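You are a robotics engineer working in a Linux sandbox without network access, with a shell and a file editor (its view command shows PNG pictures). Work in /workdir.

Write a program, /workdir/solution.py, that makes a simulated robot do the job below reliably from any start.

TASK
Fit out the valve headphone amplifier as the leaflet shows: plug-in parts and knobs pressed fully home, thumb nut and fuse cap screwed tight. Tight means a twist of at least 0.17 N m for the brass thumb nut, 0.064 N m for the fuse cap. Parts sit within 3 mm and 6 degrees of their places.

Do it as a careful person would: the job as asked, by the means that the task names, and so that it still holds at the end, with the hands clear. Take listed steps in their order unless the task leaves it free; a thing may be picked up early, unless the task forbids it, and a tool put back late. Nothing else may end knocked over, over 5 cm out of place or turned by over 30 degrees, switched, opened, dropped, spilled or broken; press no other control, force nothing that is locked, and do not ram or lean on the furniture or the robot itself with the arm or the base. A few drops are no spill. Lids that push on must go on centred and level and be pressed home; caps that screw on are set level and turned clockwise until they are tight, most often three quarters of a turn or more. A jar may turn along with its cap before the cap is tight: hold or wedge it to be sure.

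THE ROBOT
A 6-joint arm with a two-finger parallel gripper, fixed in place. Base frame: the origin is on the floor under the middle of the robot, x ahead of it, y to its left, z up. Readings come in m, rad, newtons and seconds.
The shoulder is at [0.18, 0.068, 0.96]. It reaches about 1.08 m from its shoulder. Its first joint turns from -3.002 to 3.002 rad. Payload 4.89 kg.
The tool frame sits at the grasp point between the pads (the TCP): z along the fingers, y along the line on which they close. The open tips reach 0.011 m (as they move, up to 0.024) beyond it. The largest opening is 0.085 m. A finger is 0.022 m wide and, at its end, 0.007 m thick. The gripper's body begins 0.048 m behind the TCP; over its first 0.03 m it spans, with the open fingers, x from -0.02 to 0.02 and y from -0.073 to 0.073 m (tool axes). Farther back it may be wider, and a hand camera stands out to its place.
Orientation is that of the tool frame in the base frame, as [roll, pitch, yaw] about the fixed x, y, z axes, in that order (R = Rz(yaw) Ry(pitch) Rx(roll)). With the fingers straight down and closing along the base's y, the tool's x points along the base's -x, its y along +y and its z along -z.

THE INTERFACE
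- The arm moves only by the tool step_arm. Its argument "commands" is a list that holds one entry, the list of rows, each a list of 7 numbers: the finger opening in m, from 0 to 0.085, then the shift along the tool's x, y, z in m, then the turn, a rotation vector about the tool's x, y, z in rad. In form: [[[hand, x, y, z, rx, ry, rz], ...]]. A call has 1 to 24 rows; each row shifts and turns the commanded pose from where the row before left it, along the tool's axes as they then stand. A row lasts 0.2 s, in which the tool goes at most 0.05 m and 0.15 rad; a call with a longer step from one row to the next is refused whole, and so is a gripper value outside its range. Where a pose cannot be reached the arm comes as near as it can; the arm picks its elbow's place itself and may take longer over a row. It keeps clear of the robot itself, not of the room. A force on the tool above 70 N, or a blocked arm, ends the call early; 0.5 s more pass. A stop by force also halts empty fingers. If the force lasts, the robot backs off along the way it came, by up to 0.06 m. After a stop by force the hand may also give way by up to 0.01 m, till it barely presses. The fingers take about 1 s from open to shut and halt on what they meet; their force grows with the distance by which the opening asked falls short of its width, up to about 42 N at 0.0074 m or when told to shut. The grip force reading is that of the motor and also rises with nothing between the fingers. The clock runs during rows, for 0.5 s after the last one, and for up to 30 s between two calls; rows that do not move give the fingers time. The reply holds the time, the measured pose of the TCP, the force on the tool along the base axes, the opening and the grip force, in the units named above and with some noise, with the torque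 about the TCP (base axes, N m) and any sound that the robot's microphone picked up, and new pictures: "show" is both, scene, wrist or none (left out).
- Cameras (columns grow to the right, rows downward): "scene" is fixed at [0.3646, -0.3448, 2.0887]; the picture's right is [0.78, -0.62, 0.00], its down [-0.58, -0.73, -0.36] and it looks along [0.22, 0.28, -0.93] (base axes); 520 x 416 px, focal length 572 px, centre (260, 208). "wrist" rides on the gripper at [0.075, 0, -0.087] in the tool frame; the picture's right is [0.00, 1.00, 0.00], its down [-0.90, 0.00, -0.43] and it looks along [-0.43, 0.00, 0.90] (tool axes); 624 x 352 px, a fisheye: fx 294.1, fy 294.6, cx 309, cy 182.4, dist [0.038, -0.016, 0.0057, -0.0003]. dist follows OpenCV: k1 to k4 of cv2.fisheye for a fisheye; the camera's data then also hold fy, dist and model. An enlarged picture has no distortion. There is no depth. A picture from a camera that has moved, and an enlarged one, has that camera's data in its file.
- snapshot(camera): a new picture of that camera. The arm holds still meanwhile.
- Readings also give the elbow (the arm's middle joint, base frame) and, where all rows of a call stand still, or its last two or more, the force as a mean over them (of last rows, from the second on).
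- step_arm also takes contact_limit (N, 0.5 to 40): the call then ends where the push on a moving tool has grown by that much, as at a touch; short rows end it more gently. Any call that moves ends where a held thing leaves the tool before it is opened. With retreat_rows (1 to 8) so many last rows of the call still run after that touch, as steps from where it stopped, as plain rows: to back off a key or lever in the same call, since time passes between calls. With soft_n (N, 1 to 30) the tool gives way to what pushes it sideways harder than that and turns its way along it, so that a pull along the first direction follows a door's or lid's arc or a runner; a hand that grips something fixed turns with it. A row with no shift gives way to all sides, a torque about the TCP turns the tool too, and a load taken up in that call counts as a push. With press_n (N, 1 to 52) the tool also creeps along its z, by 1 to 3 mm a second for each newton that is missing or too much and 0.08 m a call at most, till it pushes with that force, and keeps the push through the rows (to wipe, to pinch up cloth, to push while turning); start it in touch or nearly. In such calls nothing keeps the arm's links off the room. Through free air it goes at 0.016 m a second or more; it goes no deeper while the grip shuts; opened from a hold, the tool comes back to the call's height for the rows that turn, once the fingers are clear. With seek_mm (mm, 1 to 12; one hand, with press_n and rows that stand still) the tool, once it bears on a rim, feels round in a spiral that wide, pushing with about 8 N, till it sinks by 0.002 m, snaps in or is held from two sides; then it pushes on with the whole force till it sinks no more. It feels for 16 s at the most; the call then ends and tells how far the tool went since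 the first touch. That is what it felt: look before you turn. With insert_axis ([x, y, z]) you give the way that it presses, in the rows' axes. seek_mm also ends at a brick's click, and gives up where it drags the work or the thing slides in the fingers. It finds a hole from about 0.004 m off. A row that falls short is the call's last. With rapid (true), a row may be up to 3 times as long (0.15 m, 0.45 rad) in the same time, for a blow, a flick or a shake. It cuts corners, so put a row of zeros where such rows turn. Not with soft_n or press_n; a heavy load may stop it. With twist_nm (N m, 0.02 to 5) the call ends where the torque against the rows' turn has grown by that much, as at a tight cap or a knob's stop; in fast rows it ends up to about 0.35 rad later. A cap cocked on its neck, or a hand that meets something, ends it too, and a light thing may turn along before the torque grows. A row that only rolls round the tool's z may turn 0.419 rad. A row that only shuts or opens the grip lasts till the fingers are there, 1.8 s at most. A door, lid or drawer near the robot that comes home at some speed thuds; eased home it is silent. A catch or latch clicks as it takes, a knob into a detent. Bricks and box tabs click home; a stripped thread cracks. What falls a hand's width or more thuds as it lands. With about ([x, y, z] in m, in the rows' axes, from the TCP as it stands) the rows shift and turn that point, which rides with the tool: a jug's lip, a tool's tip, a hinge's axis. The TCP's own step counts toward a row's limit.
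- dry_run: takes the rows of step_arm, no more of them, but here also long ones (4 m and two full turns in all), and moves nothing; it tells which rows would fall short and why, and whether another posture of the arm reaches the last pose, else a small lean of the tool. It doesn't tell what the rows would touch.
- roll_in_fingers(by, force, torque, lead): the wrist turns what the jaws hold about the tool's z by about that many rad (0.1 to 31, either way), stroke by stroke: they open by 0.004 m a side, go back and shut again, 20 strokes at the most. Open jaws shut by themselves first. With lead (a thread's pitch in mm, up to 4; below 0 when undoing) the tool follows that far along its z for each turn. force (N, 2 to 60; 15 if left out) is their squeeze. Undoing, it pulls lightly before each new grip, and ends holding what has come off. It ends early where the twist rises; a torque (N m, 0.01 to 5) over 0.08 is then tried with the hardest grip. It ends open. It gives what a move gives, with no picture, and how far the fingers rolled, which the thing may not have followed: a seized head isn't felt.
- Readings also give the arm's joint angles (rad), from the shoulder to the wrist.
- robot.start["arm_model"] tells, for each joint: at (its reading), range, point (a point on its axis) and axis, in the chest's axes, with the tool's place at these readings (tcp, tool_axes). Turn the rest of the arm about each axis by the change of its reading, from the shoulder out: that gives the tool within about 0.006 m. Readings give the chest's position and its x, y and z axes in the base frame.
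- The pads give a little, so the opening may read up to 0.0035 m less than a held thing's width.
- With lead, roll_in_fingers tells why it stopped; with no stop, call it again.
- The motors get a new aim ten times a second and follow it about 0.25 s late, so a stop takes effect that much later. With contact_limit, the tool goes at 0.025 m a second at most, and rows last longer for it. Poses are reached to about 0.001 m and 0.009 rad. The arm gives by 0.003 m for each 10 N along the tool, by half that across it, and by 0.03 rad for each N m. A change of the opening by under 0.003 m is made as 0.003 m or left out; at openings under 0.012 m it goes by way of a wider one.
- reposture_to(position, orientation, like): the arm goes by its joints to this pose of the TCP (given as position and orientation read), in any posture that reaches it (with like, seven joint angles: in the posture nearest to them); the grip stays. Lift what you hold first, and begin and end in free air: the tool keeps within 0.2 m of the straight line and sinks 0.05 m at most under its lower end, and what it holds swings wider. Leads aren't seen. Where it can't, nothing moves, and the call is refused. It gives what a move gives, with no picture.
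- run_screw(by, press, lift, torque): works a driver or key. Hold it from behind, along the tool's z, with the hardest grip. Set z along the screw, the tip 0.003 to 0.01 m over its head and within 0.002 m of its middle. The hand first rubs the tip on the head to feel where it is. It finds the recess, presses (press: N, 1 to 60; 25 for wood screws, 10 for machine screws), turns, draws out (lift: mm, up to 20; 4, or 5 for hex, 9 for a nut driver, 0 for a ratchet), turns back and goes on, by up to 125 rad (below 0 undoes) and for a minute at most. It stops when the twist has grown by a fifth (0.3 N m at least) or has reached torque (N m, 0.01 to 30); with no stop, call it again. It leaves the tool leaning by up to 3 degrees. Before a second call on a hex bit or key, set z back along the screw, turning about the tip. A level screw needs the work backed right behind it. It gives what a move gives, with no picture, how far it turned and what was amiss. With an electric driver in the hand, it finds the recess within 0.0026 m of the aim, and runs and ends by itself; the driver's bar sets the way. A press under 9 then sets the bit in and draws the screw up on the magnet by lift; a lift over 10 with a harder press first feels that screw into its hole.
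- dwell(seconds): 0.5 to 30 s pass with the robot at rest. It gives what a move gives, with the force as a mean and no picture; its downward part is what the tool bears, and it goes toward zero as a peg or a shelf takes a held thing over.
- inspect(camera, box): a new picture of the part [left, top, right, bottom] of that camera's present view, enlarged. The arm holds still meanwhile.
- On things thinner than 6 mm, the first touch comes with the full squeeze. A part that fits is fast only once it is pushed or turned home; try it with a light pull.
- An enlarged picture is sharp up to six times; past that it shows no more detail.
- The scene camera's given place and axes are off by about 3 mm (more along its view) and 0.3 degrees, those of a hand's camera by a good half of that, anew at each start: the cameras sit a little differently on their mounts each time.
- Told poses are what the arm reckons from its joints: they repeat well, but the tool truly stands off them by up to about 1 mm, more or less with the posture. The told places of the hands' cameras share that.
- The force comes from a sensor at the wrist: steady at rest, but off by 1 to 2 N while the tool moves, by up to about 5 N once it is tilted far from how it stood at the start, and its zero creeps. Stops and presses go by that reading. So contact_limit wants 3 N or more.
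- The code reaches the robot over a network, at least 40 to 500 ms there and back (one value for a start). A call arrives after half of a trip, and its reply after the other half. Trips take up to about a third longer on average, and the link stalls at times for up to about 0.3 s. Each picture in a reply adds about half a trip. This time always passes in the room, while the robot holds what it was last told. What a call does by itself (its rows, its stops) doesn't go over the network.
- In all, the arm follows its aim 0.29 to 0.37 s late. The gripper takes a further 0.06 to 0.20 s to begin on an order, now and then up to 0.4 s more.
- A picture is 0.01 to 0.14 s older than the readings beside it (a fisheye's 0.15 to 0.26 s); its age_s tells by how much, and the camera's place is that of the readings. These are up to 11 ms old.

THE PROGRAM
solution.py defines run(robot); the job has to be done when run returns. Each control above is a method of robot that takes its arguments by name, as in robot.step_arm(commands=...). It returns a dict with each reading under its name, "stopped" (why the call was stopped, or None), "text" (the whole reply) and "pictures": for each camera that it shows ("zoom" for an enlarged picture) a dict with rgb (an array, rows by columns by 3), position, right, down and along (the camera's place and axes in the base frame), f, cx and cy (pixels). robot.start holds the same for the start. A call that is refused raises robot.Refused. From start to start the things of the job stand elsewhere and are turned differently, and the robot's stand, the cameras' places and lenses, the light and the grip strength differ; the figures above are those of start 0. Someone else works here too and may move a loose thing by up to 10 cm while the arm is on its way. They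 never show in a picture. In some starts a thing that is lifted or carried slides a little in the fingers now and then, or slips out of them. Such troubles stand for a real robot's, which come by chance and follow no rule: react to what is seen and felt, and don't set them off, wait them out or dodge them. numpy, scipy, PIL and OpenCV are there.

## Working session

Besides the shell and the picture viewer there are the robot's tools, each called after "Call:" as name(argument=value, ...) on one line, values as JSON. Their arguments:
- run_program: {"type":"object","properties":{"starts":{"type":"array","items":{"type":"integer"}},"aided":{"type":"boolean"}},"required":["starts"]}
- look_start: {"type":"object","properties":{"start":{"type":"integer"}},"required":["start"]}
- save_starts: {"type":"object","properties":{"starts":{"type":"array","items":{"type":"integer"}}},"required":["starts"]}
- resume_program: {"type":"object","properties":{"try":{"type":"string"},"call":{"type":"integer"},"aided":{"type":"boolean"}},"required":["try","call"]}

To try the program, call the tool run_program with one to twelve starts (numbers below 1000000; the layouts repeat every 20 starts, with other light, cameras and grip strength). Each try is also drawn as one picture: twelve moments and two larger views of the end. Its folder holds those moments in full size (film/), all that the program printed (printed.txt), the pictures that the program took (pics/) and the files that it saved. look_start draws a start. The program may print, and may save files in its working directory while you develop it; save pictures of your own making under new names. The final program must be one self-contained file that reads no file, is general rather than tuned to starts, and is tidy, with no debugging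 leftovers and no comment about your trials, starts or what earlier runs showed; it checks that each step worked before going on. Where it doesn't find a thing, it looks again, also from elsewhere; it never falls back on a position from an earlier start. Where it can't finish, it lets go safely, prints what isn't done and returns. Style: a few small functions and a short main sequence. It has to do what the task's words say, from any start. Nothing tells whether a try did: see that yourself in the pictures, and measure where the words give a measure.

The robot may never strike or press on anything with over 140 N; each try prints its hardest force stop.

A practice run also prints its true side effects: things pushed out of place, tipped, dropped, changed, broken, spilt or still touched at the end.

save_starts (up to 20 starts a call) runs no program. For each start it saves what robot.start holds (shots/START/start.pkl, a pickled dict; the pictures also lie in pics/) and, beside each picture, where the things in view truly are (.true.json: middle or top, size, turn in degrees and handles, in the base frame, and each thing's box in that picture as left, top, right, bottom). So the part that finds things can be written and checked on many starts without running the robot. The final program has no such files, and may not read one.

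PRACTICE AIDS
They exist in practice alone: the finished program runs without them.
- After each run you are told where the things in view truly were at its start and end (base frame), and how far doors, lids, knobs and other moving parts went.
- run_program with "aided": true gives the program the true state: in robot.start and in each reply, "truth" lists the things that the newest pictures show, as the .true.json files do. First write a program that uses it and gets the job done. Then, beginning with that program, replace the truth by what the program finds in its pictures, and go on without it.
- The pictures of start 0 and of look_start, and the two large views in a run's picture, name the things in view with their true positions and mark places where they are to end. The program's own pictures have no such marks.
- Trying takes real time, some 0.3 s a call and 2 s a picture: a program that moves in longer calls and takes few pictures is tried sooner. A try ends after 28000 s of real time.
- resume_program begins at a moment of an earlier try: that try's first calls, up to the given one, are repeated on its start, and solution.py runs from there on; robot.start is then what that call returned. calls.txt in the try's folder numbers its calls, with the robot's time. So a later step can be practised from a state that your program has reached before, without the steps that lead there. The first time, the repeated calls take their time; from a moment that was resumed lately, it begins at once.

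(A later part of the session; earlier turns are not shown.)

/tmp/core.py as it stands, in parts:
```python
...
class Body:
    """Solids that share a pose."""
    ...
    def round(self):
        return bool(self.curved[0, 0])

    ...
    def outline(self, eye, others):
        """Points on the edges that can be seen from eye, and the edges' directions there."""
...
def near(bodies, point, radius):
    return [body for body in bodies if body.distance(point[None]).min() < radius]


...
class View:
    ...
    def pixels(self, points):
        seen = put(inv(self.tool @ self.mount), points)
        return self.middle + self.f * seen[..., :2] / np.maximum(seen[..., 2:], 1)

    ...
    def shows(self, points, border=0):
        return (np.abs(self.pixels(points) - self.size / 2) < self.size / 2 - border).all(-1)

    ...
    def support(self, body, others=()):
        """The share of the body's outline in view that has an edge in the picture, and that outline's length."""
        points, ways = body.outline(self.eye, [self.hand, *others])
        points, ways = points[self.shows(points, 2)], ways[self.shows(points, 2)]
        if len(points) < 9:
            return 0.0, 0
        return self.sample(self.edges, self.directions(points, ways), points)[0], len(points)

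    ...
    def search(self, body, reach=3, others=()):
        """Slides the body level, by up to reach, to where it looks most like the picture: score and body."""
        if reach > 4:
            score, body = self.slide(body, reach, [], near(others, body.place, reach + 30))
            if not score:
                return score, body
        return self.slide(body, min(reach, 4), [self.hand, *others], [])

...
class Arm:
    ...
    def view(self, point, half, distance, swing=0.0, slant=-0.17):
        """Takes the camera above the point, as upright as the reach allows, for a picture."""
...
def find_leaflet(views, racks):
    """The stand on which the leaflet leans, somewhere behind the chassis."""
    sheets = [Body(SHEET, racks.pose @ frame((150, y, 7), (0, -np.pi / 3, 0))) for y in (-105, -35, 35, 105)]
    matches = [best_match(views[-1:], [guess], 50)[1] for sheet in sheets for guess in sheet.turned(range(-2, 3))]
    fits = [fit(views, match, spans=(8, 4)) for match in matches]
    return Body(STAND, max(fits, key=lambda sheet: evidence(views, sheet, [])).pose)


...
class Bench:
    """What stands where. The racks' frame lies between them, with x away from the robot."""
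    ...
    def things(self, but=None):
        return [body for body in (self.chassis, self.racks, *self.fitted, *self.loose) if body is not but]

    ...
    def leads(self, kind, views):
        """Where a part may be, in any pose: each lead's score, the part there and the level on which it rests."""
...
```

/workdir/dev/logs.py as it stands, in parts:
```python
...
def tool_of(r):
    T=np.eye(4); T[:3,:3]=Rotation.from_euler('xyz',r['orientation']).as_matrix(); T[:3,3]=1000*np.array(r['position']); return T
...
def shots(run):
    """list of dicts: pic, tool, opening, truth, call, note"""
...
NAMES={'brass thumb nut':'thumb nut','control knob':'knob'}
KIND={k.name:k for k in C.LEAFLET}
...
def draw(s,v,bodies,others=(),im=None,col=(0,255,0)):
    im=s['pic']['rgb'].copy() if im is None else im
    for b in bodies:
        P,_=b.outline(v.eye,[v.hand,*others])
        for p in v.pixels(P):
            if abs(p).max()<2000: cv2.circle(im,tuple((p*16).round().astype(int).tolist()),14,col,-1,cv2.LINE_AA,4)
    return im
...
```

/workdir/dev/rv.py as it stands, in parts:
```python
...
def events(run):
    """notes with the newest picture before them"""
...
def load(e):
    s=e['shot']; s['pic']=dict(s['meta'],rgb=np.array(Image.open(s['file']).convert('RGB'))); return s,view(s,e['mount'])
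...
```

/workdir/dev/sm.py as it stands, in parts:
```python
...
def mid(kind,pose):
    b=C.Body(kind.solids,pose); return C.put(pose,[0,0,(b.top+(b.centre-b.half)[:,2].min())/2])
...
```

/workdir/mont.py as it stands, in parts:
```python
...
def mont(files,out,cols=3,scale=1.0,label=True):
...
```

Call:
run_program(starts=[140,141,142,143,144,147], aided=true)

```text
start 140: the program ran to its end; ended at 1229 s after 457 calls; force stops 0; side effects: none; picture: runs/020_start140/film.png
truly, at the start (base frame, m): amplifier chassis middle [0.818, -0.032, 0.797], turned -87.0 degrees; valve screen middle [0.718, 0.281, 0.778], turned 59.0 degrees; valve screen middle [0.661, -0.158, 0.778], turned 156.0 degrees; transformer cover middle [0.643, 0.281, 0.766], turned -150.0 degrees; fuse middle [0.695, 0.19, 0.778], turned -90.0 degrees; large valve middle [0.87, 0.19, 0.815], turned -90.0 degrees; small valve middle [0.81, 0.19, 0.796], turned -90.0 degrees; capacitor middle [0.752, 0.19, 0.791], turned -90.0 degrees; control knob middle [0.647, -0.097, 0.749], turned -131.0 degrees; large valve middle [0.87, -0.24, 0.815], turned -90.0 degrees; small valve middle [0.81, -0.24, 0.796], turned -90.0 degrees; capacitor middle [0.752, -0.24, 0.791], turned -90.0 degrees; control knob middle [0.65, 0.016, 0.749], turned -97.0 degrees; brass thumb nut middle [0.602, -0.244, 0.747], turned -62.0 degrees; fuse cap middle [0.643, 0.072, 0.752], turned -7.0 degrees; jack adapter middle [0.695, -0.24, 0.77], turned -90.0 degrees
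truly, at the end (base frame, m): amplifier chassis middle [0.818, -0.032, 0.797], turned -87.0 degrees; valve screen middle [0.815, -0.14, 0.828], turned 2.0 degrees; valve screen middle [0.805, 0.076, 0.828], turned 144.0 degrees; transformer cover middle [0.868, -0.03, 0.816], turned 93.0 degrees; large valve middle [0.869, 0.07, 0.846], turned -87.0 degrees; small valve middle [0.815, -0.14, 0.828], turned 93.0 degrees; capacitor middle [0.819, -0.084, 0.822], turned -87.0 degrees; control knob middle [0.759, -0.097, 0.803], turned -143.0 degrees; large valve middle [0.878, -0.129, 0.846], turned -87.0 degrees; small valve middle [0.805, 0.075, 0.828], turned -177.0 degrees; capacitor middle [0.814, 0.02, 0.822], turned -87.0 degrees; control knob middle [0.754, 0.027, 0.803], turned -82.0 degrees; brass thumb nut middle [0.868, -0.03, 0.85], turned -48.0 degrees; fuse cap middle [0.804, -0.033, 0.816], turned 52.0 degrees; jack adapter middle [0.755, -0.035, 0.818], turned -115.0 degrees; amplifier leaflet middle [1.038, -0.015, 0.873], turned -90.0 degrees
fuse cap: dropped
small valve: dropped
knob: dropped
jack adapter: dropped

start 141: the program ran to its end; ended at 1856 s after 760 calls; force stops 0; side effects: none; picture: runs/020_start141/film.png
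truly, at the start (base frame, m): amplifier chassis middle [0.783, -0.126, 0.797], turned 91.0 degrees; valve screen middle [0.599, -0.07, 0.778], turned -122.0 degrees; valve screen middle [0.606, -0.002, 0.778], turned -58.0 degrees; transformer cover middle [0.635, -0.147, 0.766], turned 77.0 degrees; large valve middle [0.82, 0.09, 0.815], turned -90.0 degrees; small valve middle [0.76, 0.09, 0.796], turned -90.0 degrees; capacitor middle [0.702, 0.09, 0.791], turned -90.0 degrees; control knob middle [0.538, -0.403, 0.749], turned 108.0 degrees; large valve middle [0.82, -0.34, 0.815], turned -90.0 degrees; small valve middle [0.76, -0.34, 0.796], turned -90.0 degrees; capacitor middle [0.702, -0.34, 0.791], turned -90.0 degrees; control knob middle [0.549, -0.184, 0.749], turned -32.0 degrees; brass thumb nut middle [0.661, -0.061, 0.747], turned 113.0 degrees; fuse cap middle [0.659, -0.28, 0.752], turned -70.0 degrees; jack adapter middle [0.645, -0.34, 0.77], turned -90.0 degrees; peg tier middle [0.59, 0.305, 0.756], turned -90.0 degrees
truly, at the end (base frame, m): amplifier chassis middle [0.783, -0.126, 0.797], turned 91.0 degrees; valve screen middle [0.792, -0.235, 0.828], turned -134.0 degrees; valve screen middle [0.79, -0.018, 0.828], turned -178.0 degrees; transformer cover middle [0.733, -0.127, 0.816], turned 90.0 degrees; large valve middle [0.729, -0.227, 0.846], turned -89.0 degrees; small valve middle [0.79, -0.018, 0.828], turned -89.0 degrees; capacitor middle [0.784, -0.074, 0.822], turned -89.0 degrees; control knob middle [0.844, -0.064, 0.803], turned 141.0 degrees; large valve middle [0.727, -0.027, 0.846], turned -89.0 degrees; small valve middle [0.792, -0.234, 0.828], turned -179.0 degrees; capacitor middle [0.786, -0.179, 0.822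], turned -89.0 degrees; control knob middle [0.846, -0.188, 0.803], turned 0.0 degrees; brass thumb nut middle [0.6, -0.026, 0.752], turned -106.0 degrees; fuse cap middle [0.797, -0.126, 0.816], turned -16.0 degrees; jack adapter middle [0.847, -0.126, 0.818], turned -60.0 degrees; amplifier leaflet middle [0.995, -0.144, 0.873], turned -90.0 degrees
thumb nut: dropped
thumb nut: it is not to be reached
thumb nut: it is not to be reached
thumb nut: it is not to be seen
thumb nut: it is not to be seen
thumb nut: it is not to be reached
LOST the thumb nut cannot be fitted
small valve: dropped
valve screen: dropped
large valve: dropped

start 142: the program ran to its end; ended at 1608 s after 571 calls; force stops 0; side effects: none; picture: runs/020_start142/film.png
truly, at the start (base frame, m): amplifier chassis middle [0.813, -0.128, 0.797], turned -96.0 degrees; valve screen middle [0.657, 0.113, 0.778], turned -142.0 degrees; valve screen middle [0.656, -0.105, 0.778], turned -31.0 degrees; transformer cover middle [0.844, 0.188, 0.766], turned 19.0 degrees; large valve middle [0.87, 0.09, 0.815], turned -90.0 degrees; small valve middle [0.81, 0.09, 0.796], turned -90.0 degrees; capacitor middle [0.752, 0.09, 0.791], turned -90.0 degrees; control knob middle [0.619, -0.191, 0.749], turned 40.0 degrees; large valve middle [0.87, -0.34, 0.815], turned -90.0 degrees; small valve middle [0.81, -0.34, 0.796], turned -90.0 degrees; capacitor middle [0.752, -0.34, 0.791], turned -90.0 degrees; control knob middle [0.697, -0.398, 0.749], turned 158.0 degrees; brass thumb nut middle [0.615, 0.008, 0.747], turned -55.0 degrees; fuse cap middle [0.677, -0.183, 0.752], turned 113.0 degrees; jack adapter middle [0.695, -0.34, 0.77], turned -90.0 degrees; peg tier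 middle [0.64, 0.305, 0.756], turned -90.0 degrees
truly, at the end (base frame, m): amplifier chassis middle [0.813, -0.128, 0.797], turned -96.0 degrees; valve screen middle [0.794, -0.235, 0.828], turned -178.0 degrees; valve screen middle [0.816, -0.019, 0.828], turned -52.0 degrees; transformer cover middle [0.864, -0.133, 0.816], turned -6.0 degrees; large valve middle [0.878, -0.034, 0.846], turned -96.0 degrees; capacitor middle [0.806, -0.179, 0.822], turned -96.0 degrees; control knob middle [0.758, -0.06, 0.803], turned 55.0 degrees; large valve middle [0.858, -0.233, 0.846], turned -96.0 degrees; capacitor middle [0.817, -0.076, 0.822], turned -96.0 degrees; control knob middle [0.746, -0.183, 0.803], turned -148.0 degrees; brass thumb nut middle [0.863, -0.133, 0.85], turned -72.0 degrees; fuse cap middle [0.799, -0.126, 0.816], turned 44.0 degrees; jack adapter middle [0.707, -0.188, 0.746], turned -179.0 degrees; fir tree middle [0.675, -0.455, 0.772], turned -90.0 degrees; pillar middle [0.69, -0.525, 0.83], turned -90.0 degrees; fir tree middle [0.745, -0.455, 0.772], turned -90.0 degrees
fuse cap: dropped
small valve: dropped
knob: dropped
jack adapter: dropped
jack adapter: it is not to be reached
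jack adapter: it is not to be reached
jack adapter: it is not to be reached
jack adapter: it is not to be reached
jack adapter: it is not to be reached
LOST the jack adapter cannot be fitted

start 143: the program ran to its end; ended at 3415 s after 1370 calls; force stops 0; side effects: none; picture: runs/020_start143/film.png
truly, at the start (base frame, m): amplifier chassis middle [0.491, -0.603, 0.797], turned -133.0 degrees; valve screen middle [0.476, -0.42, 0.778], turned -117.0 degrees; valve screen middle [0.35, -0.395, 0.778], turned -108.0 degrees; transformer cover middle [0.545, -0.25, 0.766], turned 128.0 degrees; large valve middle [0.679, -0.481, 0.815], turned -135.0 degrees; small valve middle [0.636, -0.438, 0.796], turned -135.0 degrees; capacitor middle [0.595, -0.397, 0.791], turned -135.0 degrees; control knob middle [0.711, -0.388, 0.749], turned 180.0 degrees; large valve middle [0.375, -0.785, 0.815], turned -135.0 degrees; small valve middle [0.332, -0.742, 0.796], turned -135.0 degrees; capacitor middle [0.291, -0.701, 0.791], turned -135.0 degrees; control knob middle [0.327, -0.534, 0.749], turned 132.0 degrees; brass thumb nut middle [0.404, -0.435, 0.747], turned -7.0 degrees; fuse cap middle [0.171, -0.605, 0.752], turned -74.0 degrees; jack adapter middle [0.251, -0.661, 0.77], turned -135.0 degrees; peg tier middle [0.668, -0.166, 0.756], turned -135.0 degrees
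truly, at the end (base frame, m): amplifier chassis middle [0.491, -0.604, 0.797], turned -133.0 degrees; valve screen middle [0.411, -0.677, 0.828], turned -130.0 degrees; valve screen middle [0.559, -0.52, 0.828], turned -91.0 degrees; transformer cover middle [0.534, -0.574, 0.816], turned 156.0 degrees; fuse middle [0.464, -0.607, 0.793], turned -126.0 degrees; large valve middle [0.6, -0.568, 0.846], turned -133.0 degrees; small valve middle [0.56, -0.519, 0.828], turned -133.0 degrees; capacitor middle [0.525, -0.588, 0.855], turned 43.0 degrees; control knob middle [0.404, -0.606, 0.803], turned 91.0 degrees; large valve middle [0.463, -0.714, 0.846], turned -133.0 degrees; small valve middle [0.412, -0.677, 0.828], turned -133.0 degrees; capacitor middle [0.559, -0.25, 0.753], turned -115.0 degrees; control knob middle [0.489, -0.516, 0.803], turned -133.0 degrees; brass thumb nut middle [0.459, -0.576, 0.797], turned -68.0 degrees; fuse cap middle [0.481, -0.594, 0.816], turned 42.0 degrees; jack adapter middle [0.445, -0.56, 0.818], turned -104.0 degrees
transformer cover: stopped in row 21: the held thing left the tool; the commanded pose is now the measured one
transformer cover: it is not to be seen
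transformer cover: it is not where it was
transformer cover: it is not where it was
transformer cover: it is not to be seen
transformer cover: it is not where it was
LOST the transformer cover cannot be fitted
thumb nut: dropped
thumb nut: the fingers met something
thumb nut: the fingers met something
thumb nut: the fingers met something
thumb nut: the fingers met something
thumb nut: the fingers met something
LOST the thumb nut cannot be fitted
fuse cap: it does not go in
fuse cap: it is not where it was
capacitor: it sits askew in the fingers
capacitor: it sits askew in the fingers
capacitor: it is not in the fingers
capacitor: it sits askew in the fingers
LOST the capacitor cannot be fitted
small valve: dropped
knob: dropped
jack adapter: dropped

start 144: the program ran to its end; ended at 2680 s after 1063 calls; force stops 0; side effects: none; picture: runs/020_start144/film.png
truly, at the start (base frame, m): amplifier chassis middle [0.766, -0.008, 0.797], turned -88.0 degrees; valve screen middle [0.782, 0.333, 0.778], turned -170.0 degrees; valve screen middle [0.619, -0.128, 0.778], turned -108.0 degrees; transformer cover middle [0.607, 0.07, 0.766], turned -109.0 degrees; fuse middle [0.645, 0.24, 0.778], turned -90.0 degrees; large valve middle [0.82, 0.24, 0.815], turned -90.0 degrees; small valve middle [0.76, 0.24, 0.796], turned -90.0 degrees; capacitor middle [0.702, 0.24, 0.791], turned -90.0 degrees; control knob middle [0.584, -0.069, 0.749], turned -128.0 degrees; large valve middle [0.82, -0.19, 0.815], turned -90.0 degrees; small valve middle [0.76, -0.19, 0.796], turned -90.0 degrees; capacitor middle [0.702, -0.19, 0.791], turned -90.0 degrees; control knob middle [0.631, 0.181, 0.749], turned 148.0 degrees; brass thumb nut middle [0.553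, -0.127, 0.747], turned 38.0 degrees; fuse cap middle [0.801, -0.284, 0.752], turned 160.0 degrees; jack adapter middle [0.645, -0.19, 0.77], turned -90.0 degrees
truly, at the end (base frame, m): amplifier chassis middle [0.766, -0.008, 0.797], turned -88.0 degrees; valve screen middle [0.761, -0.116, 0.828], turned 72.0 degrees; valve screen middle [0.753, 0.099, 0.828], turned -106.0 degrees; transformer cover middle [0.816, -0.006, 0.816], turned -88.0 degrees; fuse middle [0.715, 0.101, 0.793], turned -9.0 degrees; small valve middle [0.704, -0.266, 0.751], turned -124.0 degrees; capacitor middle [0.762, 0.044, 0.822], turned -88.0 degrees; control knob middle [0.702, 0.052, 0.803], turned -110.0 degrees; large valve middle [0.817, 0.094, 0.846], turned -88.0 degrees; small valve middle [0.754, 0.1, 0.828], turned -178.0 degrees; capacitor middle [0.766, -0.06, 0.822], turned -88.0 degrees; control knob middle [0.706, -0.072, 0.803], turned 45.0 degrees; brass thumb nut middle [0.816, -0.006, 0.85], turned 24.0 degrees; fuse cap middle [0.752, -0.008, 0.816], turned -33.0 degrees; jack adapter middle [0.702, -0.01, 0.818], turned -73.0 degrees; amplifier leaflet middle [0.976, 0.048, 0.873], turned -89.0 degrees
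thumb nut: dropped
fuse: dropped
fuse: it is not where it was
fuse: it is not where it was
fuse: it is not in the fingers
fuse: it is not where it was
fuse: it is not to be reached
LOST the fuse cannot be fitted
fuse cap: dropped
small valve: dropped
small valve: it is not where it was
small valve: it is not to be reached
small valve: it is not in its place
LOST the small valve cannot be fitted

start 147: the program ran to its end; ended at 1377 s after 543 calls; force stops 0; side effects: none; picture: runs/020_start147/film.png
truly, at the start (base frame, m): amplifier chassis middle [0.473, -0.697, 0.797], turned 40.0 degrees; valve screen middle [0.283, -0.53, 0.778], turned -154.0 degrees; valve screen middle [0.434, -0.42, 0.778], turned 140.0 degrees; transformer cover middle [0.322, -0.614, 0.766], turned 64.0 degrees; large valve middle [0.643, -0.587, 0.815], turned -135.0 degrees; small valve middle [0.601, -0.544, 0.796], turned -135.0 degrees; capacitor middle [0.56, -0.503, 0.791], turned -135.0 degrees; control knob middle [0.393, -0.564, 0.749], turned 34.0 degrees; large valve middle [0.339, -0.891, 0.815], turned -135.0 degrees; small valve middle [0.297, -0.849, 0.796], turned -135.0 degrees; capacitor middle [0.256, -0.808, 0.791], turned -135.0 degrees; control knob middle [0.275, -0.703, 0.749], turned 125.0 degrees; brass thumb nut middle [0.582, -0.391, 0.747], turned 10.0 degrees; fuse cap middle [0.18, -0.71, 0.752], turned -45.0 degrees; jack adapter middle [0.216, -0.767, 0.77], turned -135.0 degrees; peg tier middle [0.633, -0.272, 0.756], turned -135.0 degrees
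truly, at the end (base frame, m): amplifier chassis middle [0.473, -0.697, 0.797], turned 40.0 degrees; valve screen middle [0.561, -0.633, 0.828], turned 171.0 degrees; valve screen middle [0.395, -0.771, 0.828], turned 90.0 degrees; transformer cover middle [0.441, -0.659, 0.816], turned 40.0 degrees; fuse middle [0.482, -0.707, 0.807], turned -125.0 degrees; large valve middle [0.361, -0.718, 0.846], turned -140.0 degrees; small valve middle [0.395, -0.772, 0.828], turned 130.0 degrees; capacitor middle [0.514, -0.665, 0.822], turned -140.0 degrees; control knob middle [0.465, -0.784, 0.803], turned -156.0 degrees; large valve middle [0.515, -0.59, 0.846], turned -140.0 degrees; small valve middle [0.561, -0.634, 0.828], turned -50.0 degrees; capacitor middle [0.434, -0.731, 0.822], turned -140.0 degrees; control knob middle [0.56, -0.705, 0.803], turned 45.0 degrees; brass thumb nut middle [0.441, -0.658, 0.85], turned 7.0 degrees; fuse cap middle [0.22, -0.634, 0.751], turned 19.0 degrees; jack adapter middle [0.514, -0.746, 0.818], turned -110.0 degrees
thumb nut: dropped
fuse cap: dropped
LOST the fuse cap cannot be fitted
capacitor: dropped
knob: dropped
```

```bash
cd /workdir/dev; python3 rv.py 020_start143 20 30 | grep -v found | cut -c1-200; python3 sm.py 020_start143:0:330 | cut -c1-200; cat > t35.py <<'E'
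from rv import *
# follows a part's truth
run,name=sys.argv[1:3]; last=None
for s in shots(run):
    for t in s['truth']:
        if NAMES.get(t['name'],t['name'])==name:
            key=(tuple(np.round(np.array(t['centre'])/0.004)),round(t['tilt']/5))
            if last is None: last=set()
            if key not in last: last.add(key); print(s['call'],s['file'].split('/')[-1],t['centre'],t['yaw'],t['tilt'],t['foot_top_z'])
E
python3 t35.py 020_start143 'transformer cover'
```

```text
20 step 19 {} t 59.2 [ 545.9 -249.3  848.7] F [0.0, 0.0, -0.1] w 68.4  
21 inspect
    note pick {'name': 'transformer cover', 'score': 0.92}
    note fitted {}
22 step 2 {} t 60.6 [ 545.9 -249.4  821.1] F [0.0, -0.5, 0.0] w 68.4  
23 step 2 {'contact_limit': 6} t 63.2 [ 545.7 -248.9  778.6] F [0.3, -0.1, 0.1] w 68.4  
24 step 3 {} t 65.0 [ 545.7 -249.   778.8] F [-0.5, -0.1, 2.8] w 55.9  
25 step 4 {'contact_limit': 15} t 66.7 [ 545.5 -248.8  798.5] F [-0.1, -0.2, -1.1] w 55.9  
    note travel {'height': 910.0}
26 step 24 {} t 72.5 [ 529.7 -610.4  910.5] F [-0.2, 0.0, -0.5] w 6.0  stopped in row 21: the held thing left the tool; the commanded pose is now the measured one
    note trouble {'name': 'transformer cover', 'what': 'stopped in row 21: the held thing left the tool; the commanded pose is now the measured one'}
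27 step 3 {} t 74.6 [ 529.7 -610.2  910.5] F [-0.2, 0.0, -0.2] w 68.4  
28 step 3 {} t 75.9 [ 529.9 -610.1  980.3] F [0.1, -0.1, -0.6] w 68.4  
29 step 8 {} t 78.1 [ 536.4 -309.9 1023.3] F [-0.2, -0.1, -0.2] w 85.2  
30 inspect
020_start143

 19 traver p 0 see 0.92 d1 T(0,-1,-0/0) !!stopped in row 21: the held thing left the tool; the commanded pose is now the measured one
     exam transformer cover 0.15 tilt90 T(148,155,52/0)
     exam transformer cover 0.08 tilt0 T(112,192,-0/0)
     exam transformer cover 0.21 tilt0 T(20,-23,-1/0)
     exam transformer cover 0.12 tilt90 T(149,164,14/0)
     exam transformer cover 0.29 tilt0 T(-90,-62,52/0)
     exam transformer cover 0.11 tilt90 T(105,196,53/0) !!it is not to be seen
     exam transformer cover 0.26 tilt0 T(-85,-66,52/0)
     exam transformer cover 0.18 tilt90 T(93,420,50/0)
     exam transformer cover 0.13 tilt90 T(-229,-2,48/0)
     exam transformer cover 0.47 tilt90 T(-8,-10,-0/0)
     exam transformer cover 0.13 tilt0 T(-26,-154,16/0)
     exam transformer cover 0.13 tilt90 T(202,246,48/0)
144 traver p52 see 0.43 d3 !!it is not where it was
     exam transformer cover 0.21 tilt0 T(168,139,51/0)
     exam transformer cover 0.22 tilt180 T(123,182,-0/0)
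     exam transformer cover 0.21 tilt0 T(129,176,51/0)
     exam transformer cover 0.14 tilt90 T(26,-69,-2/0)
     exam transformer cover 0.48 tilt90 T(-7,-10,-1/0)
     exam transformer cover 0.09 tilt90 T(161,280,48/0)
206 traver p52 see 0.40 d3 !!it is not where it was
     exam transformer cover 0.26 tilt180 T(129,186,-1/0)
     exam transformer cover 0.20 tilt0 T(161,147,51/0)
     exam transformer cover 0.22 tilt0 T(128,178,51/0)
     exam transformer cover 0.21 tilt0 T(18,-20,-1/0)
     exam transformer cover 0.27 tilt0 T(-87,-65,52/0)
     exam transformer cover 0.15 tilt90 T(169,156,13/0) !!it is not to be seen
     exam transformer cover 0.28 tilt0 T(-88,-64,52/0)
     exam transformer cover 0.16 tilt90 T(95,420,50/0)
     exam transformer cover 0.30 tilt180 T(-65,-85,52/0)
     exam transformer cover 0.06 tilt90 T(109,47,-1/0)
     exam transformer cover 0.15 tilt90 T(202,238,14/0)
     exam transformer cover 0.38 tilt90 T(-9,-9,0/0)
327 traver p52 see 0.53 d3 !!it is not where it was
2 002_zoom.png [0.545, -0.25, 0.766] 128.0 0 [0.74, 0.793]
30 038_zoom.png [0.53, -0.555, 0.816] 133.0 0 [0.79, 0.843]
425 468_zoom.png [0.531, -0.555, 0.816] 133.0 0 [0.79, 0.843]
488 533_zoom.png [0.532, -0.56, 0.816] 131.0 0 [0.79, 0.843]
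494 539_zoom.png [0.527, -0.564, 0.816] 132.0 0 [0.79, 0.843]
524 570_zoom.png [0.525, -0.566, 0.816] 132.0 0 [0.79, 0.843]
554 601_zoom.png [0.519, -0.572, 0.816] 132.0 0 [0.79, 0.843]
615 664_zoom.png [0.511, -0.575, 0.829] 143.0 21 [0.79, 0.868]
655 705_zoom.png [0.53, -0.56, 0.816] 131.0 0 [0.79, 0.843]
766 819_zoom.png [0.532, -0.564, 0.816] 129.0 0 [0.79, 0.843]
814 868_zoom.png [0.525, -0.571, 0.816] 156.0 0 [0.79, 0.843]
824 878_zoom.png [0.526, -0.571, 0.816] 156.0 0 [0.79, 0.843]
884 940_zoom.png [0.538, -0.569, 0.816] 144.0 0 [0.79, 0.843]
977 1035_zoom.png [0.536, -0.576, 0.817] 164.0 1 [0.79, 0.844]
988 1046_zoom.png [0.535, -0.574, 0.816] 155.0 0 [0.79, 0.843]
```

```bash
cd /workdir/dev; python3 - <<'E'
from rv import *
S=shots('020_start143'); ims=[]
for s in S:
    if 28<s['call']<50 and any(t['name']=='transformer cover' for t in s['truth']): ims.append(cv2.resize(s['pic']['rgb'],(400,400)))
mont(ims[:4],'/tmp/m.png',4)
log=pickle.load(open('/workdir/runs/020_start143/log.pkl','rb'))
for n,kw,r in log:
    if n!='note' and 'left' in str(r.get('stopped')): print(r['text'][:100]); print(np.array(kw['commands'][0])[:,1:].round(3).tolist()[:24:2])
E
```

```text
t: 72.5
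position: [0.5297, -0.6104, 0.9105]
orientation: [-3.136, -0.002, 2.368]
wrist_force: [-0.2,
[[0.0, 0.0, -0.022, -0.0, -0.0, -0.0], [0.0, 0.0, -0.022, -0.0, 0.0, -0.0], [0.0, 0.0, -0.022, -0.0, 0.0, -0.0], [-0.018, -0.016, -0.0, 0.0, -0.0, 0.001], [-0.018, -0.016, 0.0, 0.0, -0.0, -0.002], [-0.018, -0.016, 0.0, 0.0, -0.0, -0.005], [-0.018, -0.016, 0.0, 0.0, -0.0, -0.008], [-0.018, -0.016, 0.0, 0.0, -0.0, -0.011], [-0.018, -0.017, 0.0, 0.0, -0.0, -0.013], [-0.017, -0.017, 0.0, 0.0, -0.0, -0.015], [-0.016, -0.018, 0.0, 0.0, -0.0, -0.017], [0.0, -0.0, 0.0, 0.0, -0.0, -0.0]]
```

View /tmp/m.png

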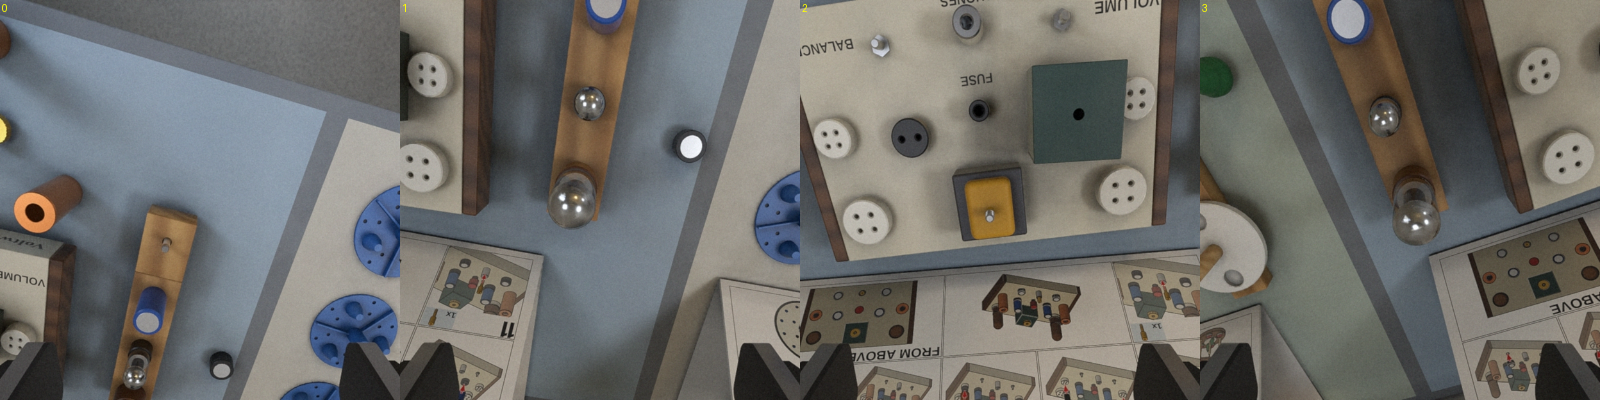

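```bash
cd /workdir/dev; python3 sm.py 020_start147:100:290 | cut -c1-170;  python3 sm.py 020_start144:110:900 | grep -v 'exam.* 0\.[0-2]' | cut -c1-200
```

```text
020_start147
 g0.4 seat 0.1,0.0,0.4  done 0.76>0.85 dz0.2
104 fuscap p 0 see 0.88 d1 T(0,0,0/0) <<drop at [ -94. -134.  155.]>> !!dropped
     exam fuse cap 0.78 tilt90 T(0,-0,1/90)
138 fuscap p90 see 0.83 d1 T(-0,-0,1/90)
     exam fuse cap 0.77 tilt90 T(-1,-0,-0/90)
156 fuscap p52 see 0.87 d0 T(-0,0,-0/90)
     exam fuse cap 0.81 tilt180 T(-0,0,-0/180)
175 fuscap p128 see 0.88 d1 T(-1,0,-0/180)
     exam fuse cap 0.76 tilt90 T(-0,0,-0/90)
194 fuscap p52 see 0.88 d1 T(-1,1,-0/90)
     exam fuse cap 0.76 tilt180 T(-0,1,-1/180)
213 fuscap p128 see 0.84 d1 T(-0,-0,-1/180)
     exam fuse cap 0.76 tilt90 T(0,-0,-0/90) <<LOST>>
232 captor p 0 see 0.91 d1 T(-0,1,-0/0) <<drop at [ -3. 101. 185.]>> !!dropped
     exam capacitor 0.62 tilt90 T(-1,1,1/90)
266 captor p 0 see 0.90 d2 T(-0,-0,-0/0) hand 0.88>0.88 y0.0 z-0.1 T(-0,1,-0/0) ch 0.85 -0.1,0.0,0.1 g8.5 g4.5 seat 0.0,-0.5,-0.0 snap done 0.93>0.93 dz0.6
285 captor p90 see 0.82 d1 T(-1,-0,1/90)
020_start144

     exam fuse 0.39 tilt90 T(19,11,2/90)
     exam fuse 0.41 tilt90 T(11,209,2/90)
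156 fususe p45 see 0.50 d1 !!it is not where it was
     exam fuse 0.34 tilt0 T(18,15,-13/90)
     exam fuse 0.43 tilt90 T(-145,151,1/90)
217 fususe p60 see 0.40 d3 !!it is not where it was
     exam fuse 0.43 tilt90 T(12,210,1/90)
     exam fuse 0.68 tilt90 T(-0,0,1/90)
252 fususe p52 see 0.79 d0 T(-0,0,1/90) !!it is not in the fingers
     exam fuse 0.41 tilt90 T(12,211,2/90)
     exam fuse 0.31 tilt0 T(39,248,7/90)
     exam fuse 0.31 tilt90 T(18,17,4/90)
     exam fuse 0.30 tilt90 T(-119,273,18/90)
     exam fuse 0.31 tilt90 T(-18,115,4/90)
316 fususe p45 see 0.52 d3 !!it is not where it was
     exam fuse 0.40 tilt90 T(19,5,3/90)
     exam fuse 0.34 tilt0 T(-165,159,-11/90)
     exam fuse 0.33 tilt180 T(-169,229,-6/90) !!it is not to be reached
     exam fuse 0.44 tilt90 T(12,210,1/90)
     exam fuse 0.31 tilt90 T(55,266,53/90)
     exam fuse 0.66 tilt90 T(-0,1,1/90) <<LOST>>
424 fuscap p 0 see 0.86 d1 T(-0,1,0/0) <<drop at [ 19. -56. 170.]>> !!dropped
     exam fuse cap 0.74 tilt0 T(-0,0,-1/0)
459 fuscap p21 see 0.91 d0 T(-0,-0,-1/0)
     exam fuse cap 0.82 tilt0 T(0,1,0/0)
478 fuscap p 0 see 0.89 d0 T(-0,1,0/0) hand 0.80>0.81 y-0.0 z-0.2 T(-0,0,0/0) ch 0.87 -0.0,-0.1,0.1 g4.1 seat 0.1,0.1,4.1  done 0.85>0.86 dz-0.4
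495 captor p 0 see 0.90 d2 T(0,0,-0/0) hand 0.84>0.85 y0.0 z-0.3 T(0,-0,-1/0) ch 0.88 0.2,0.3,0.1 g8.3 g4.4 seat -0.3,-0.1,0.3 snap done 0.91>0.91 dz0.5
514 captor p 0 see 0.90 d1 T(0,0,-0/0) hand 0.84>0.84 y-0.0 z0.0 T(1,0,-1/0) ch 0.85 -0.7,-0.4,-0.1 g8.1 g4.5 seat 0.4,-0.2,0.0 snap done 0.89>0.91 dz0.7
533 smalve p 0 see 0.85 d2 T(-0,0,-1/0) <<drop at [ 22. 193. 120.]>> !!dropped
     exam small valve 0.60 tilt90 T(-0,2,-1/92)
580 smalve p 0 see 0.86 d1 T(-0,1,-1/0) hand 0.78>0.84 y0.0 z-0.8 T(-1,-0,-0/0) ch 0.85 0.2,0.3,0.1 g9.5 g5.0 seat 0.3,0.2,0.6 snap done 0.87>0.86 dz0.2
599 smalve p90 see 0.76 d1 T(-0,1,-1/92)
     exam small valve 0.50 tilt90 T(-0,3,0/92)
619 smalve p45 see 0.53 d2 !!it is not where it was
     exam small valve 0.35 tilt90 T(-121,240,-1/92)
     exam small valve 0.32 tilt0 T(-134,370,-21/92)
     exam small valve 0.37 tilt90 T(-125,241,-0/92)
     exam small valve 0.33 tilt90 T(-56,274,82/0)
     exam small valve 0.36 tilt0 T(-134,370,-22/92) !!it is not to be reached
     exam small valve 0.55 tilt90 T(1,3,-0/92)
     exam small valve 0.34 tilt0 T(-64,370,-21/92)
     exam small valve 0.32 tilt0 T(-135,371,-22/92)
781 smalve p45 see 0.80 d1 T(1,1,-0/92) hand 0.81>0.89 y-0.1 z3.0 T(-0,0,-2/2) ch 0.89 0.0,-0.1,0.0 g9.5 g9.5 +9.5/0 +9.5/-2 +9.5/1 +9.4/-5 +9.2/-5 +9.3/-6 -9.3/-6 -9.3/-3 -9.2/-1 -9.3/-1 -9.3/0 -9.3/
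     exam small valve 0.42 tilt90 T(-119,-127,-48/92)
     exam small valve 0.35 tilt90 T(19,-91,0/92)
```

```bash
cd /workdir/dev; python3 rv.py 020_start144 253 258 | cut -c1-160; cat > snap.py <<'E'
from rv import *
from sm import mid
def snaps(run):
    """bench state at each re-survey, with the kinds that were hunted and their truth"""
    E=events(run); S=shots(run); fitted=[]; out=[]; sheet=None; at=None
    for i,e in enumerate(E):
        if e['tag']=='done' and e['after']>=0.55: fitted.append((e['name'],e['pose']))
        if e['tag']=='trouble': at=tool_of(e['last'])[:3,3]; what=e['what']
        if e['tag']=='furniture':
            k=[j for j,s in enumerate(S) if s['file']==e['shot']['file']][0]; loose=[]; hunted=[]
            for f in E[i+1:]:
                if f['tag']=='found':
                    if f['score']>0.45: loose.append((f['name'],f['pose']))
                elif f['tag']=='examined':
                    if f['name'] not in hunted: hunted.append(f['name'])
                else: break
            if hunted: out.append(dict(run=run,call=e['call'],shots=S[k-7:k+1],chassis=e['chassis'],racks=e['racks'],mount=e['mount'],fitted=list(fitted),loose=loose,hunted=hunted,at=at,what=at is not None and what,first=S[:9]))
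    return out
def bench(n):
    b=C.Bench.__new__(C.Bench); b.chassis=C.Body(C.CHASSIS,n['chassis']); b.racks=C.Body(C.RACKS,n['racks'])
    b.fitted=[C.Body(KIND[k].solids,p,KIND[k]) for k,p in n['fitted']]; b.loose=[C.Body(KIND[k].solids,p,KIND[k]) for k,p in n['loose']]
    V=[view(s,n['mount']) for s in n['first']]
    b.surroundings=[C.find_leaflet(V[1:]+V[:1],b.racks),C.Body(C.SURROUNDINGS,b.racks.pose)]; b.clutter=[]
    return b,[view(s,n['mount']) for s in n['shots']]
def truths(n,b,name):
    T={tuple(np.round(t['centre'],2)):t for s in n['shots'] for t in s['truth'] if NAMES.get(t['name'],t['name'])==name}.values()
    known=[mid(p.kind,p.pose) for p in b.fitted+b.loose if p.kind.name==name]
    return [t for t in T if all(np.linalg.norm(1000*np.array(t['centre'])-m)>8 for m in known)]
E
cat > t36.py <<'E'
from snap import *
import time
def one(run):
    cv2.setNumThreads(1); out=[]; seen=set()
    for n in snaps(run):
        if n['what'] and n['what']!='dropped' and 'left' not in n['what'] and 'where it was' not in n['what'] and 'fingers' not in n['what']: continue
        b=None
        for name in n['hunted']:
            if (name,) in seen: continue
            seen.add((name,))
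            if b is None: b,V=bench(n)
            T=truths(n,b,name)
            if not T: out.append('%s %d %s: not in view'%(run,n['call'],name)); continue
            c=1000*np.array(T[0]['centre']); t=time.time(); L=sorted([l for l in b.leads(KIND[name],V) if l[1]],key=lambda l:-l[0]); t=time.time()-t
            U=[]
            for l in L:
                if not C.near([u[1] for u in U],l[1].middle,5): U.append(l)
            d=[np.linalg.norm((mid(l[1].kind,l[1].pose)-c)) for l in U]; r=[k for k,x in enumerate(d) if x<20]
            far=lambda l: 0 if n['at'] is None else np.linalg.norm((l[1].middle-n['at'])[:2])
            out.append('%s %d %s z%d t%d fell%d %.0fs rank %s false %s'%(run[-3:],n['call'],name,c[2]-740,T[0]['tilt'],0 if n['at'] is None else np.linalg.norm((c-n['at'])[:2]),t,['%d %.2f d%d'%(k,U[k][0],d[k]) for k in r[:1]],' '.join('%.2f@%d'%(l[0],far(l)) for k,l in enumerate(U[:5]) if k not in r)))
    return out
if __name__=='__main__':
    from multiprocessing import Pool
    runs=[r.split('/')[2] for g in sys.argv[1:] for r in sorted(glob.glob('../runs/%s*/log.pkl'%g))]
    with Pool(2) as p:
        for r in p.imap(one,runs): print('\n'.join(r),flush=True)
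E
OMP_NUM_THREADS=1 timeout 570 python3 t36.py 020
```

```text
253 step 12 {} t 763.2 [720.  131.7 860.8] F [-0.1, -0.5, 1.1] w 18.8  
254 inspect
    note pick {'name': 'fuse', 'score': 0.79}
    note fitted {}
255 step 2 {} t 764.7 [719.7 131.1 833.9] F [-0.3, -0.6, 0.8] w 18.8  
256 step 2 {'contact_limit': 6} t 766.2 [719.5 132.5 817.7] F [0.0, -0.5, 0.8] w 18.8  
257 step 3 {} t 767.8 [719.5 132.5 817.7] F [0.2, -0.5, 1.0] w 0.0  
    note trouble {'name': 'fuse', 'what': 'it is not in the fingers'}
258 step 3 {} t 769.5 [719.5 132.4 817.7] F [0.1, -0.4, 0.9] w 18.1  
140 99 fuse cap z12 t0 fell0 37s rank ['0 0.86 d1'] false 0.69@239 0.51@472 0.49@356 0.45@319
140 188 small valve z34 t0 fell1 58s rank ['0 0.81 d0'] false 0.74@35 0.72@495 0.69@353 0.63@23
140 347 knob z9 t0 fell3 41s rank ['0 0.88 d0'] false 0.72@284 0.69@264 0.68@228 0.67@280
140 429 jack adapter z76 t0 fell0 45s rank [] false 0.74@19 0.73@98 0.70@150 0.61@278 0.59@310
141 62 valve screen z38 t0 fell109 42s rank ['1 0.62 d1'] false 0.63@164 0.62@229 0.58@255 0.57@255
141 62 thumb nut z13 t90 fell119 44s rank ['0 0.80 d1'] false 0.62@234 0.54@230 0.52@202 0.51@188
141 503 small valve z34 t0 fell0 54s rank ['0 0.82 d1'] false 0.71@107 0.68@149 0.66@509 0.65@359
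141 644 large valve z75 t0 fell0 60s rank ['0 0.72 d1'] false 0.56@399 0.52@377 0.50@402 0.50@450
142 97 fuse cap z12 t0 fell0 35s rank ['0 0.84 d2'] false 0.61@326 0.59@286 0.55@35 0.53@209
142 186 small valve z34 t0 fell0 56s rank ['0 0.82 d1'] false 0.70@368 0.64@456 0.62@151 0.61@58
142 333 knob z9 t0 fell0 42s rank ['0 0.89 d1'] false 0.76@137 0.73@209 0.68@289 0.65@254
142 415 jack adapter z6 t90 fell29 43s rank ['0 0.69 d1'] false 0.65@109 0.64@119 0.64@271 0.63@307
143 45 transformer cover z76 t0 fell55 60s rank ['10 0.49 d17'] false 0.72@277 0.66@223 0.62@274 0.61@276 0.57@313
143 416 thumb nut z57 t0 fell9 42s rank ['0 0.85 d1'] false 0.60@296 0.57@189 0.54@179 0.53@219
143 708 fuse cap z12 t0 fell60 35s rank ['0 0.85 d1'] false 0.56@538 0.56@73 0.46@415 0.40@212
143 791 knob z9 t0 fell188 36s rank ['0 0.87 d0'] false 0.81@354 0.78@481 0.73@241 0.70@112
143 791 capacitor z13 t90 fell152 43s rank ['1 0.63 d4'] false 0.80@460 0.46@155 0.46@383 0.46@139
143 1109 small valve z97 t0 fell2 63s rank [] false 0.81@161 0.78@16 0.72@67 0.72@111 0.69@108
143 1342 jack adapter z30 t0 fell1 41s rank ['0 0.85 d4'] false 0.67@158 0.65@9 0.65@278 0.63@228
```

```bash
cd /workdir/dev; cat > t37.py <<'E'
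from snap import *
def crop(s,v,b,others):
    p=v.pixels(b.middle).astype(int).clip(0,v.size); return np.pad(draw(s,v,[b],others),((100,100),(100,100),(0,0)))[p[1]:p[1]+200,p[0]:p[0]+200]
def one(a):
    run,call,name=a.split(':'); n=[n for n in snaps(run) if n['call']==int(call)][0]; b,V=bench(n); others=b.things()+b.surroundings
    L=sorted([l for l in b.leads(KIND[name],V) if l[1]],key=lambda l:-l[0]); U=[]; ims=[]; txt=[]
    for l in L:
        if not C.near([u[1] for u in U],l[1].middle,5): U.append(l)
    for s,g,lev in U[:6]:
        sc=[v.search(g,0.1,others)[0] if v.shows(g.middle,-50) else -1 for v in V]; k=int(np.argmax(sc)); ims.append(crop(n['shots'][k],V[k],g,others))
        txt.append('%.2f n%d/%d %s'%(s,V[k].support(g,others)[1],len(g.outline(V[k].eye,[])[0]),[round(float(x),1) for x in sc if x>=0]))
    return name+' '+' | '.join(txt),ims
if __name__=='__main__':
    from multiprocessing import Pool
    ims=[]
    with Pool(2) as p:
        for t,i in p.imap(one,sys.argv[1:]): print(t); ims+=i
    mont(ims,'/tmp/m.png',6)
E
OMP_NUM_THREADS=1 python3 t37.py '020_start143:45:transformer cover' '020_start143:791:knob' '020_start140:188:small valve' '020_start140:429:jack adapter'
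```

```text
transformer cover 0.72 n39/300 [0.3, 0.3, 0.1, 0.7] | 0.66 n262/262 [0.1, 0.1, 0.0] | 0.62 n217/350 [0.3, 0.6] | 0.61 n80/350 [0.2, 0.2, 0.6] | 0.57 n30/194 [0.2, 0.6] | 0.56 n109/350 [0.1, 0.2, 0.5]
knob 0.87 n127/127 [0.7, 0.8, 0.9, 0.8] | 0.81 n38/128 [0.2, 0.1, 0.7, 0.0] | 0.78 n41/128 [0.2, 0.1, 0.8] | 0.73 n83/102 [0.4, 0.7, 0.3, 0.2] | 0.70 n107/107 [0.6, 0.7, 0.7] | 0.69 n107/107 [0.1, 0.0]
small valve 0.81 n104/104 [0.7, 0.8, 0.3, 0.6, 0.1, 0.6] | 0.74 n45/157 [0.7, 0.4, 0.1, 0.1, 0.1, 0.3] | 0.72 n72/295 [0.2, 0.7] | 0.69 n140/152 [0.1, 0.2, 0.2, 0.7] | 0.63 n69/282 [0.4, 0.3, 0.4, 0.5, 0.1, 0.0] | 0.63 n63/218 [0.0, 0.2, 0.6]
jack adapter 0.74 n108/121 [0.0, 0.0, 0.0, 0.7] | 0.73 n136/136 [0.0, 0.0, 0.2, 0.7] | 0.70 n60/137 [0.1, 0.0, 0.0, 0.0, 0.6] | 0.61 n29/123 [0.1, 0.0, 0.1, 0.6] | 0.59 n63/132 [0.2, 0.4, 0.0, 0.6] | 0.59 n61/122 [0.0, 0.0, 0.6, 0.0]
```

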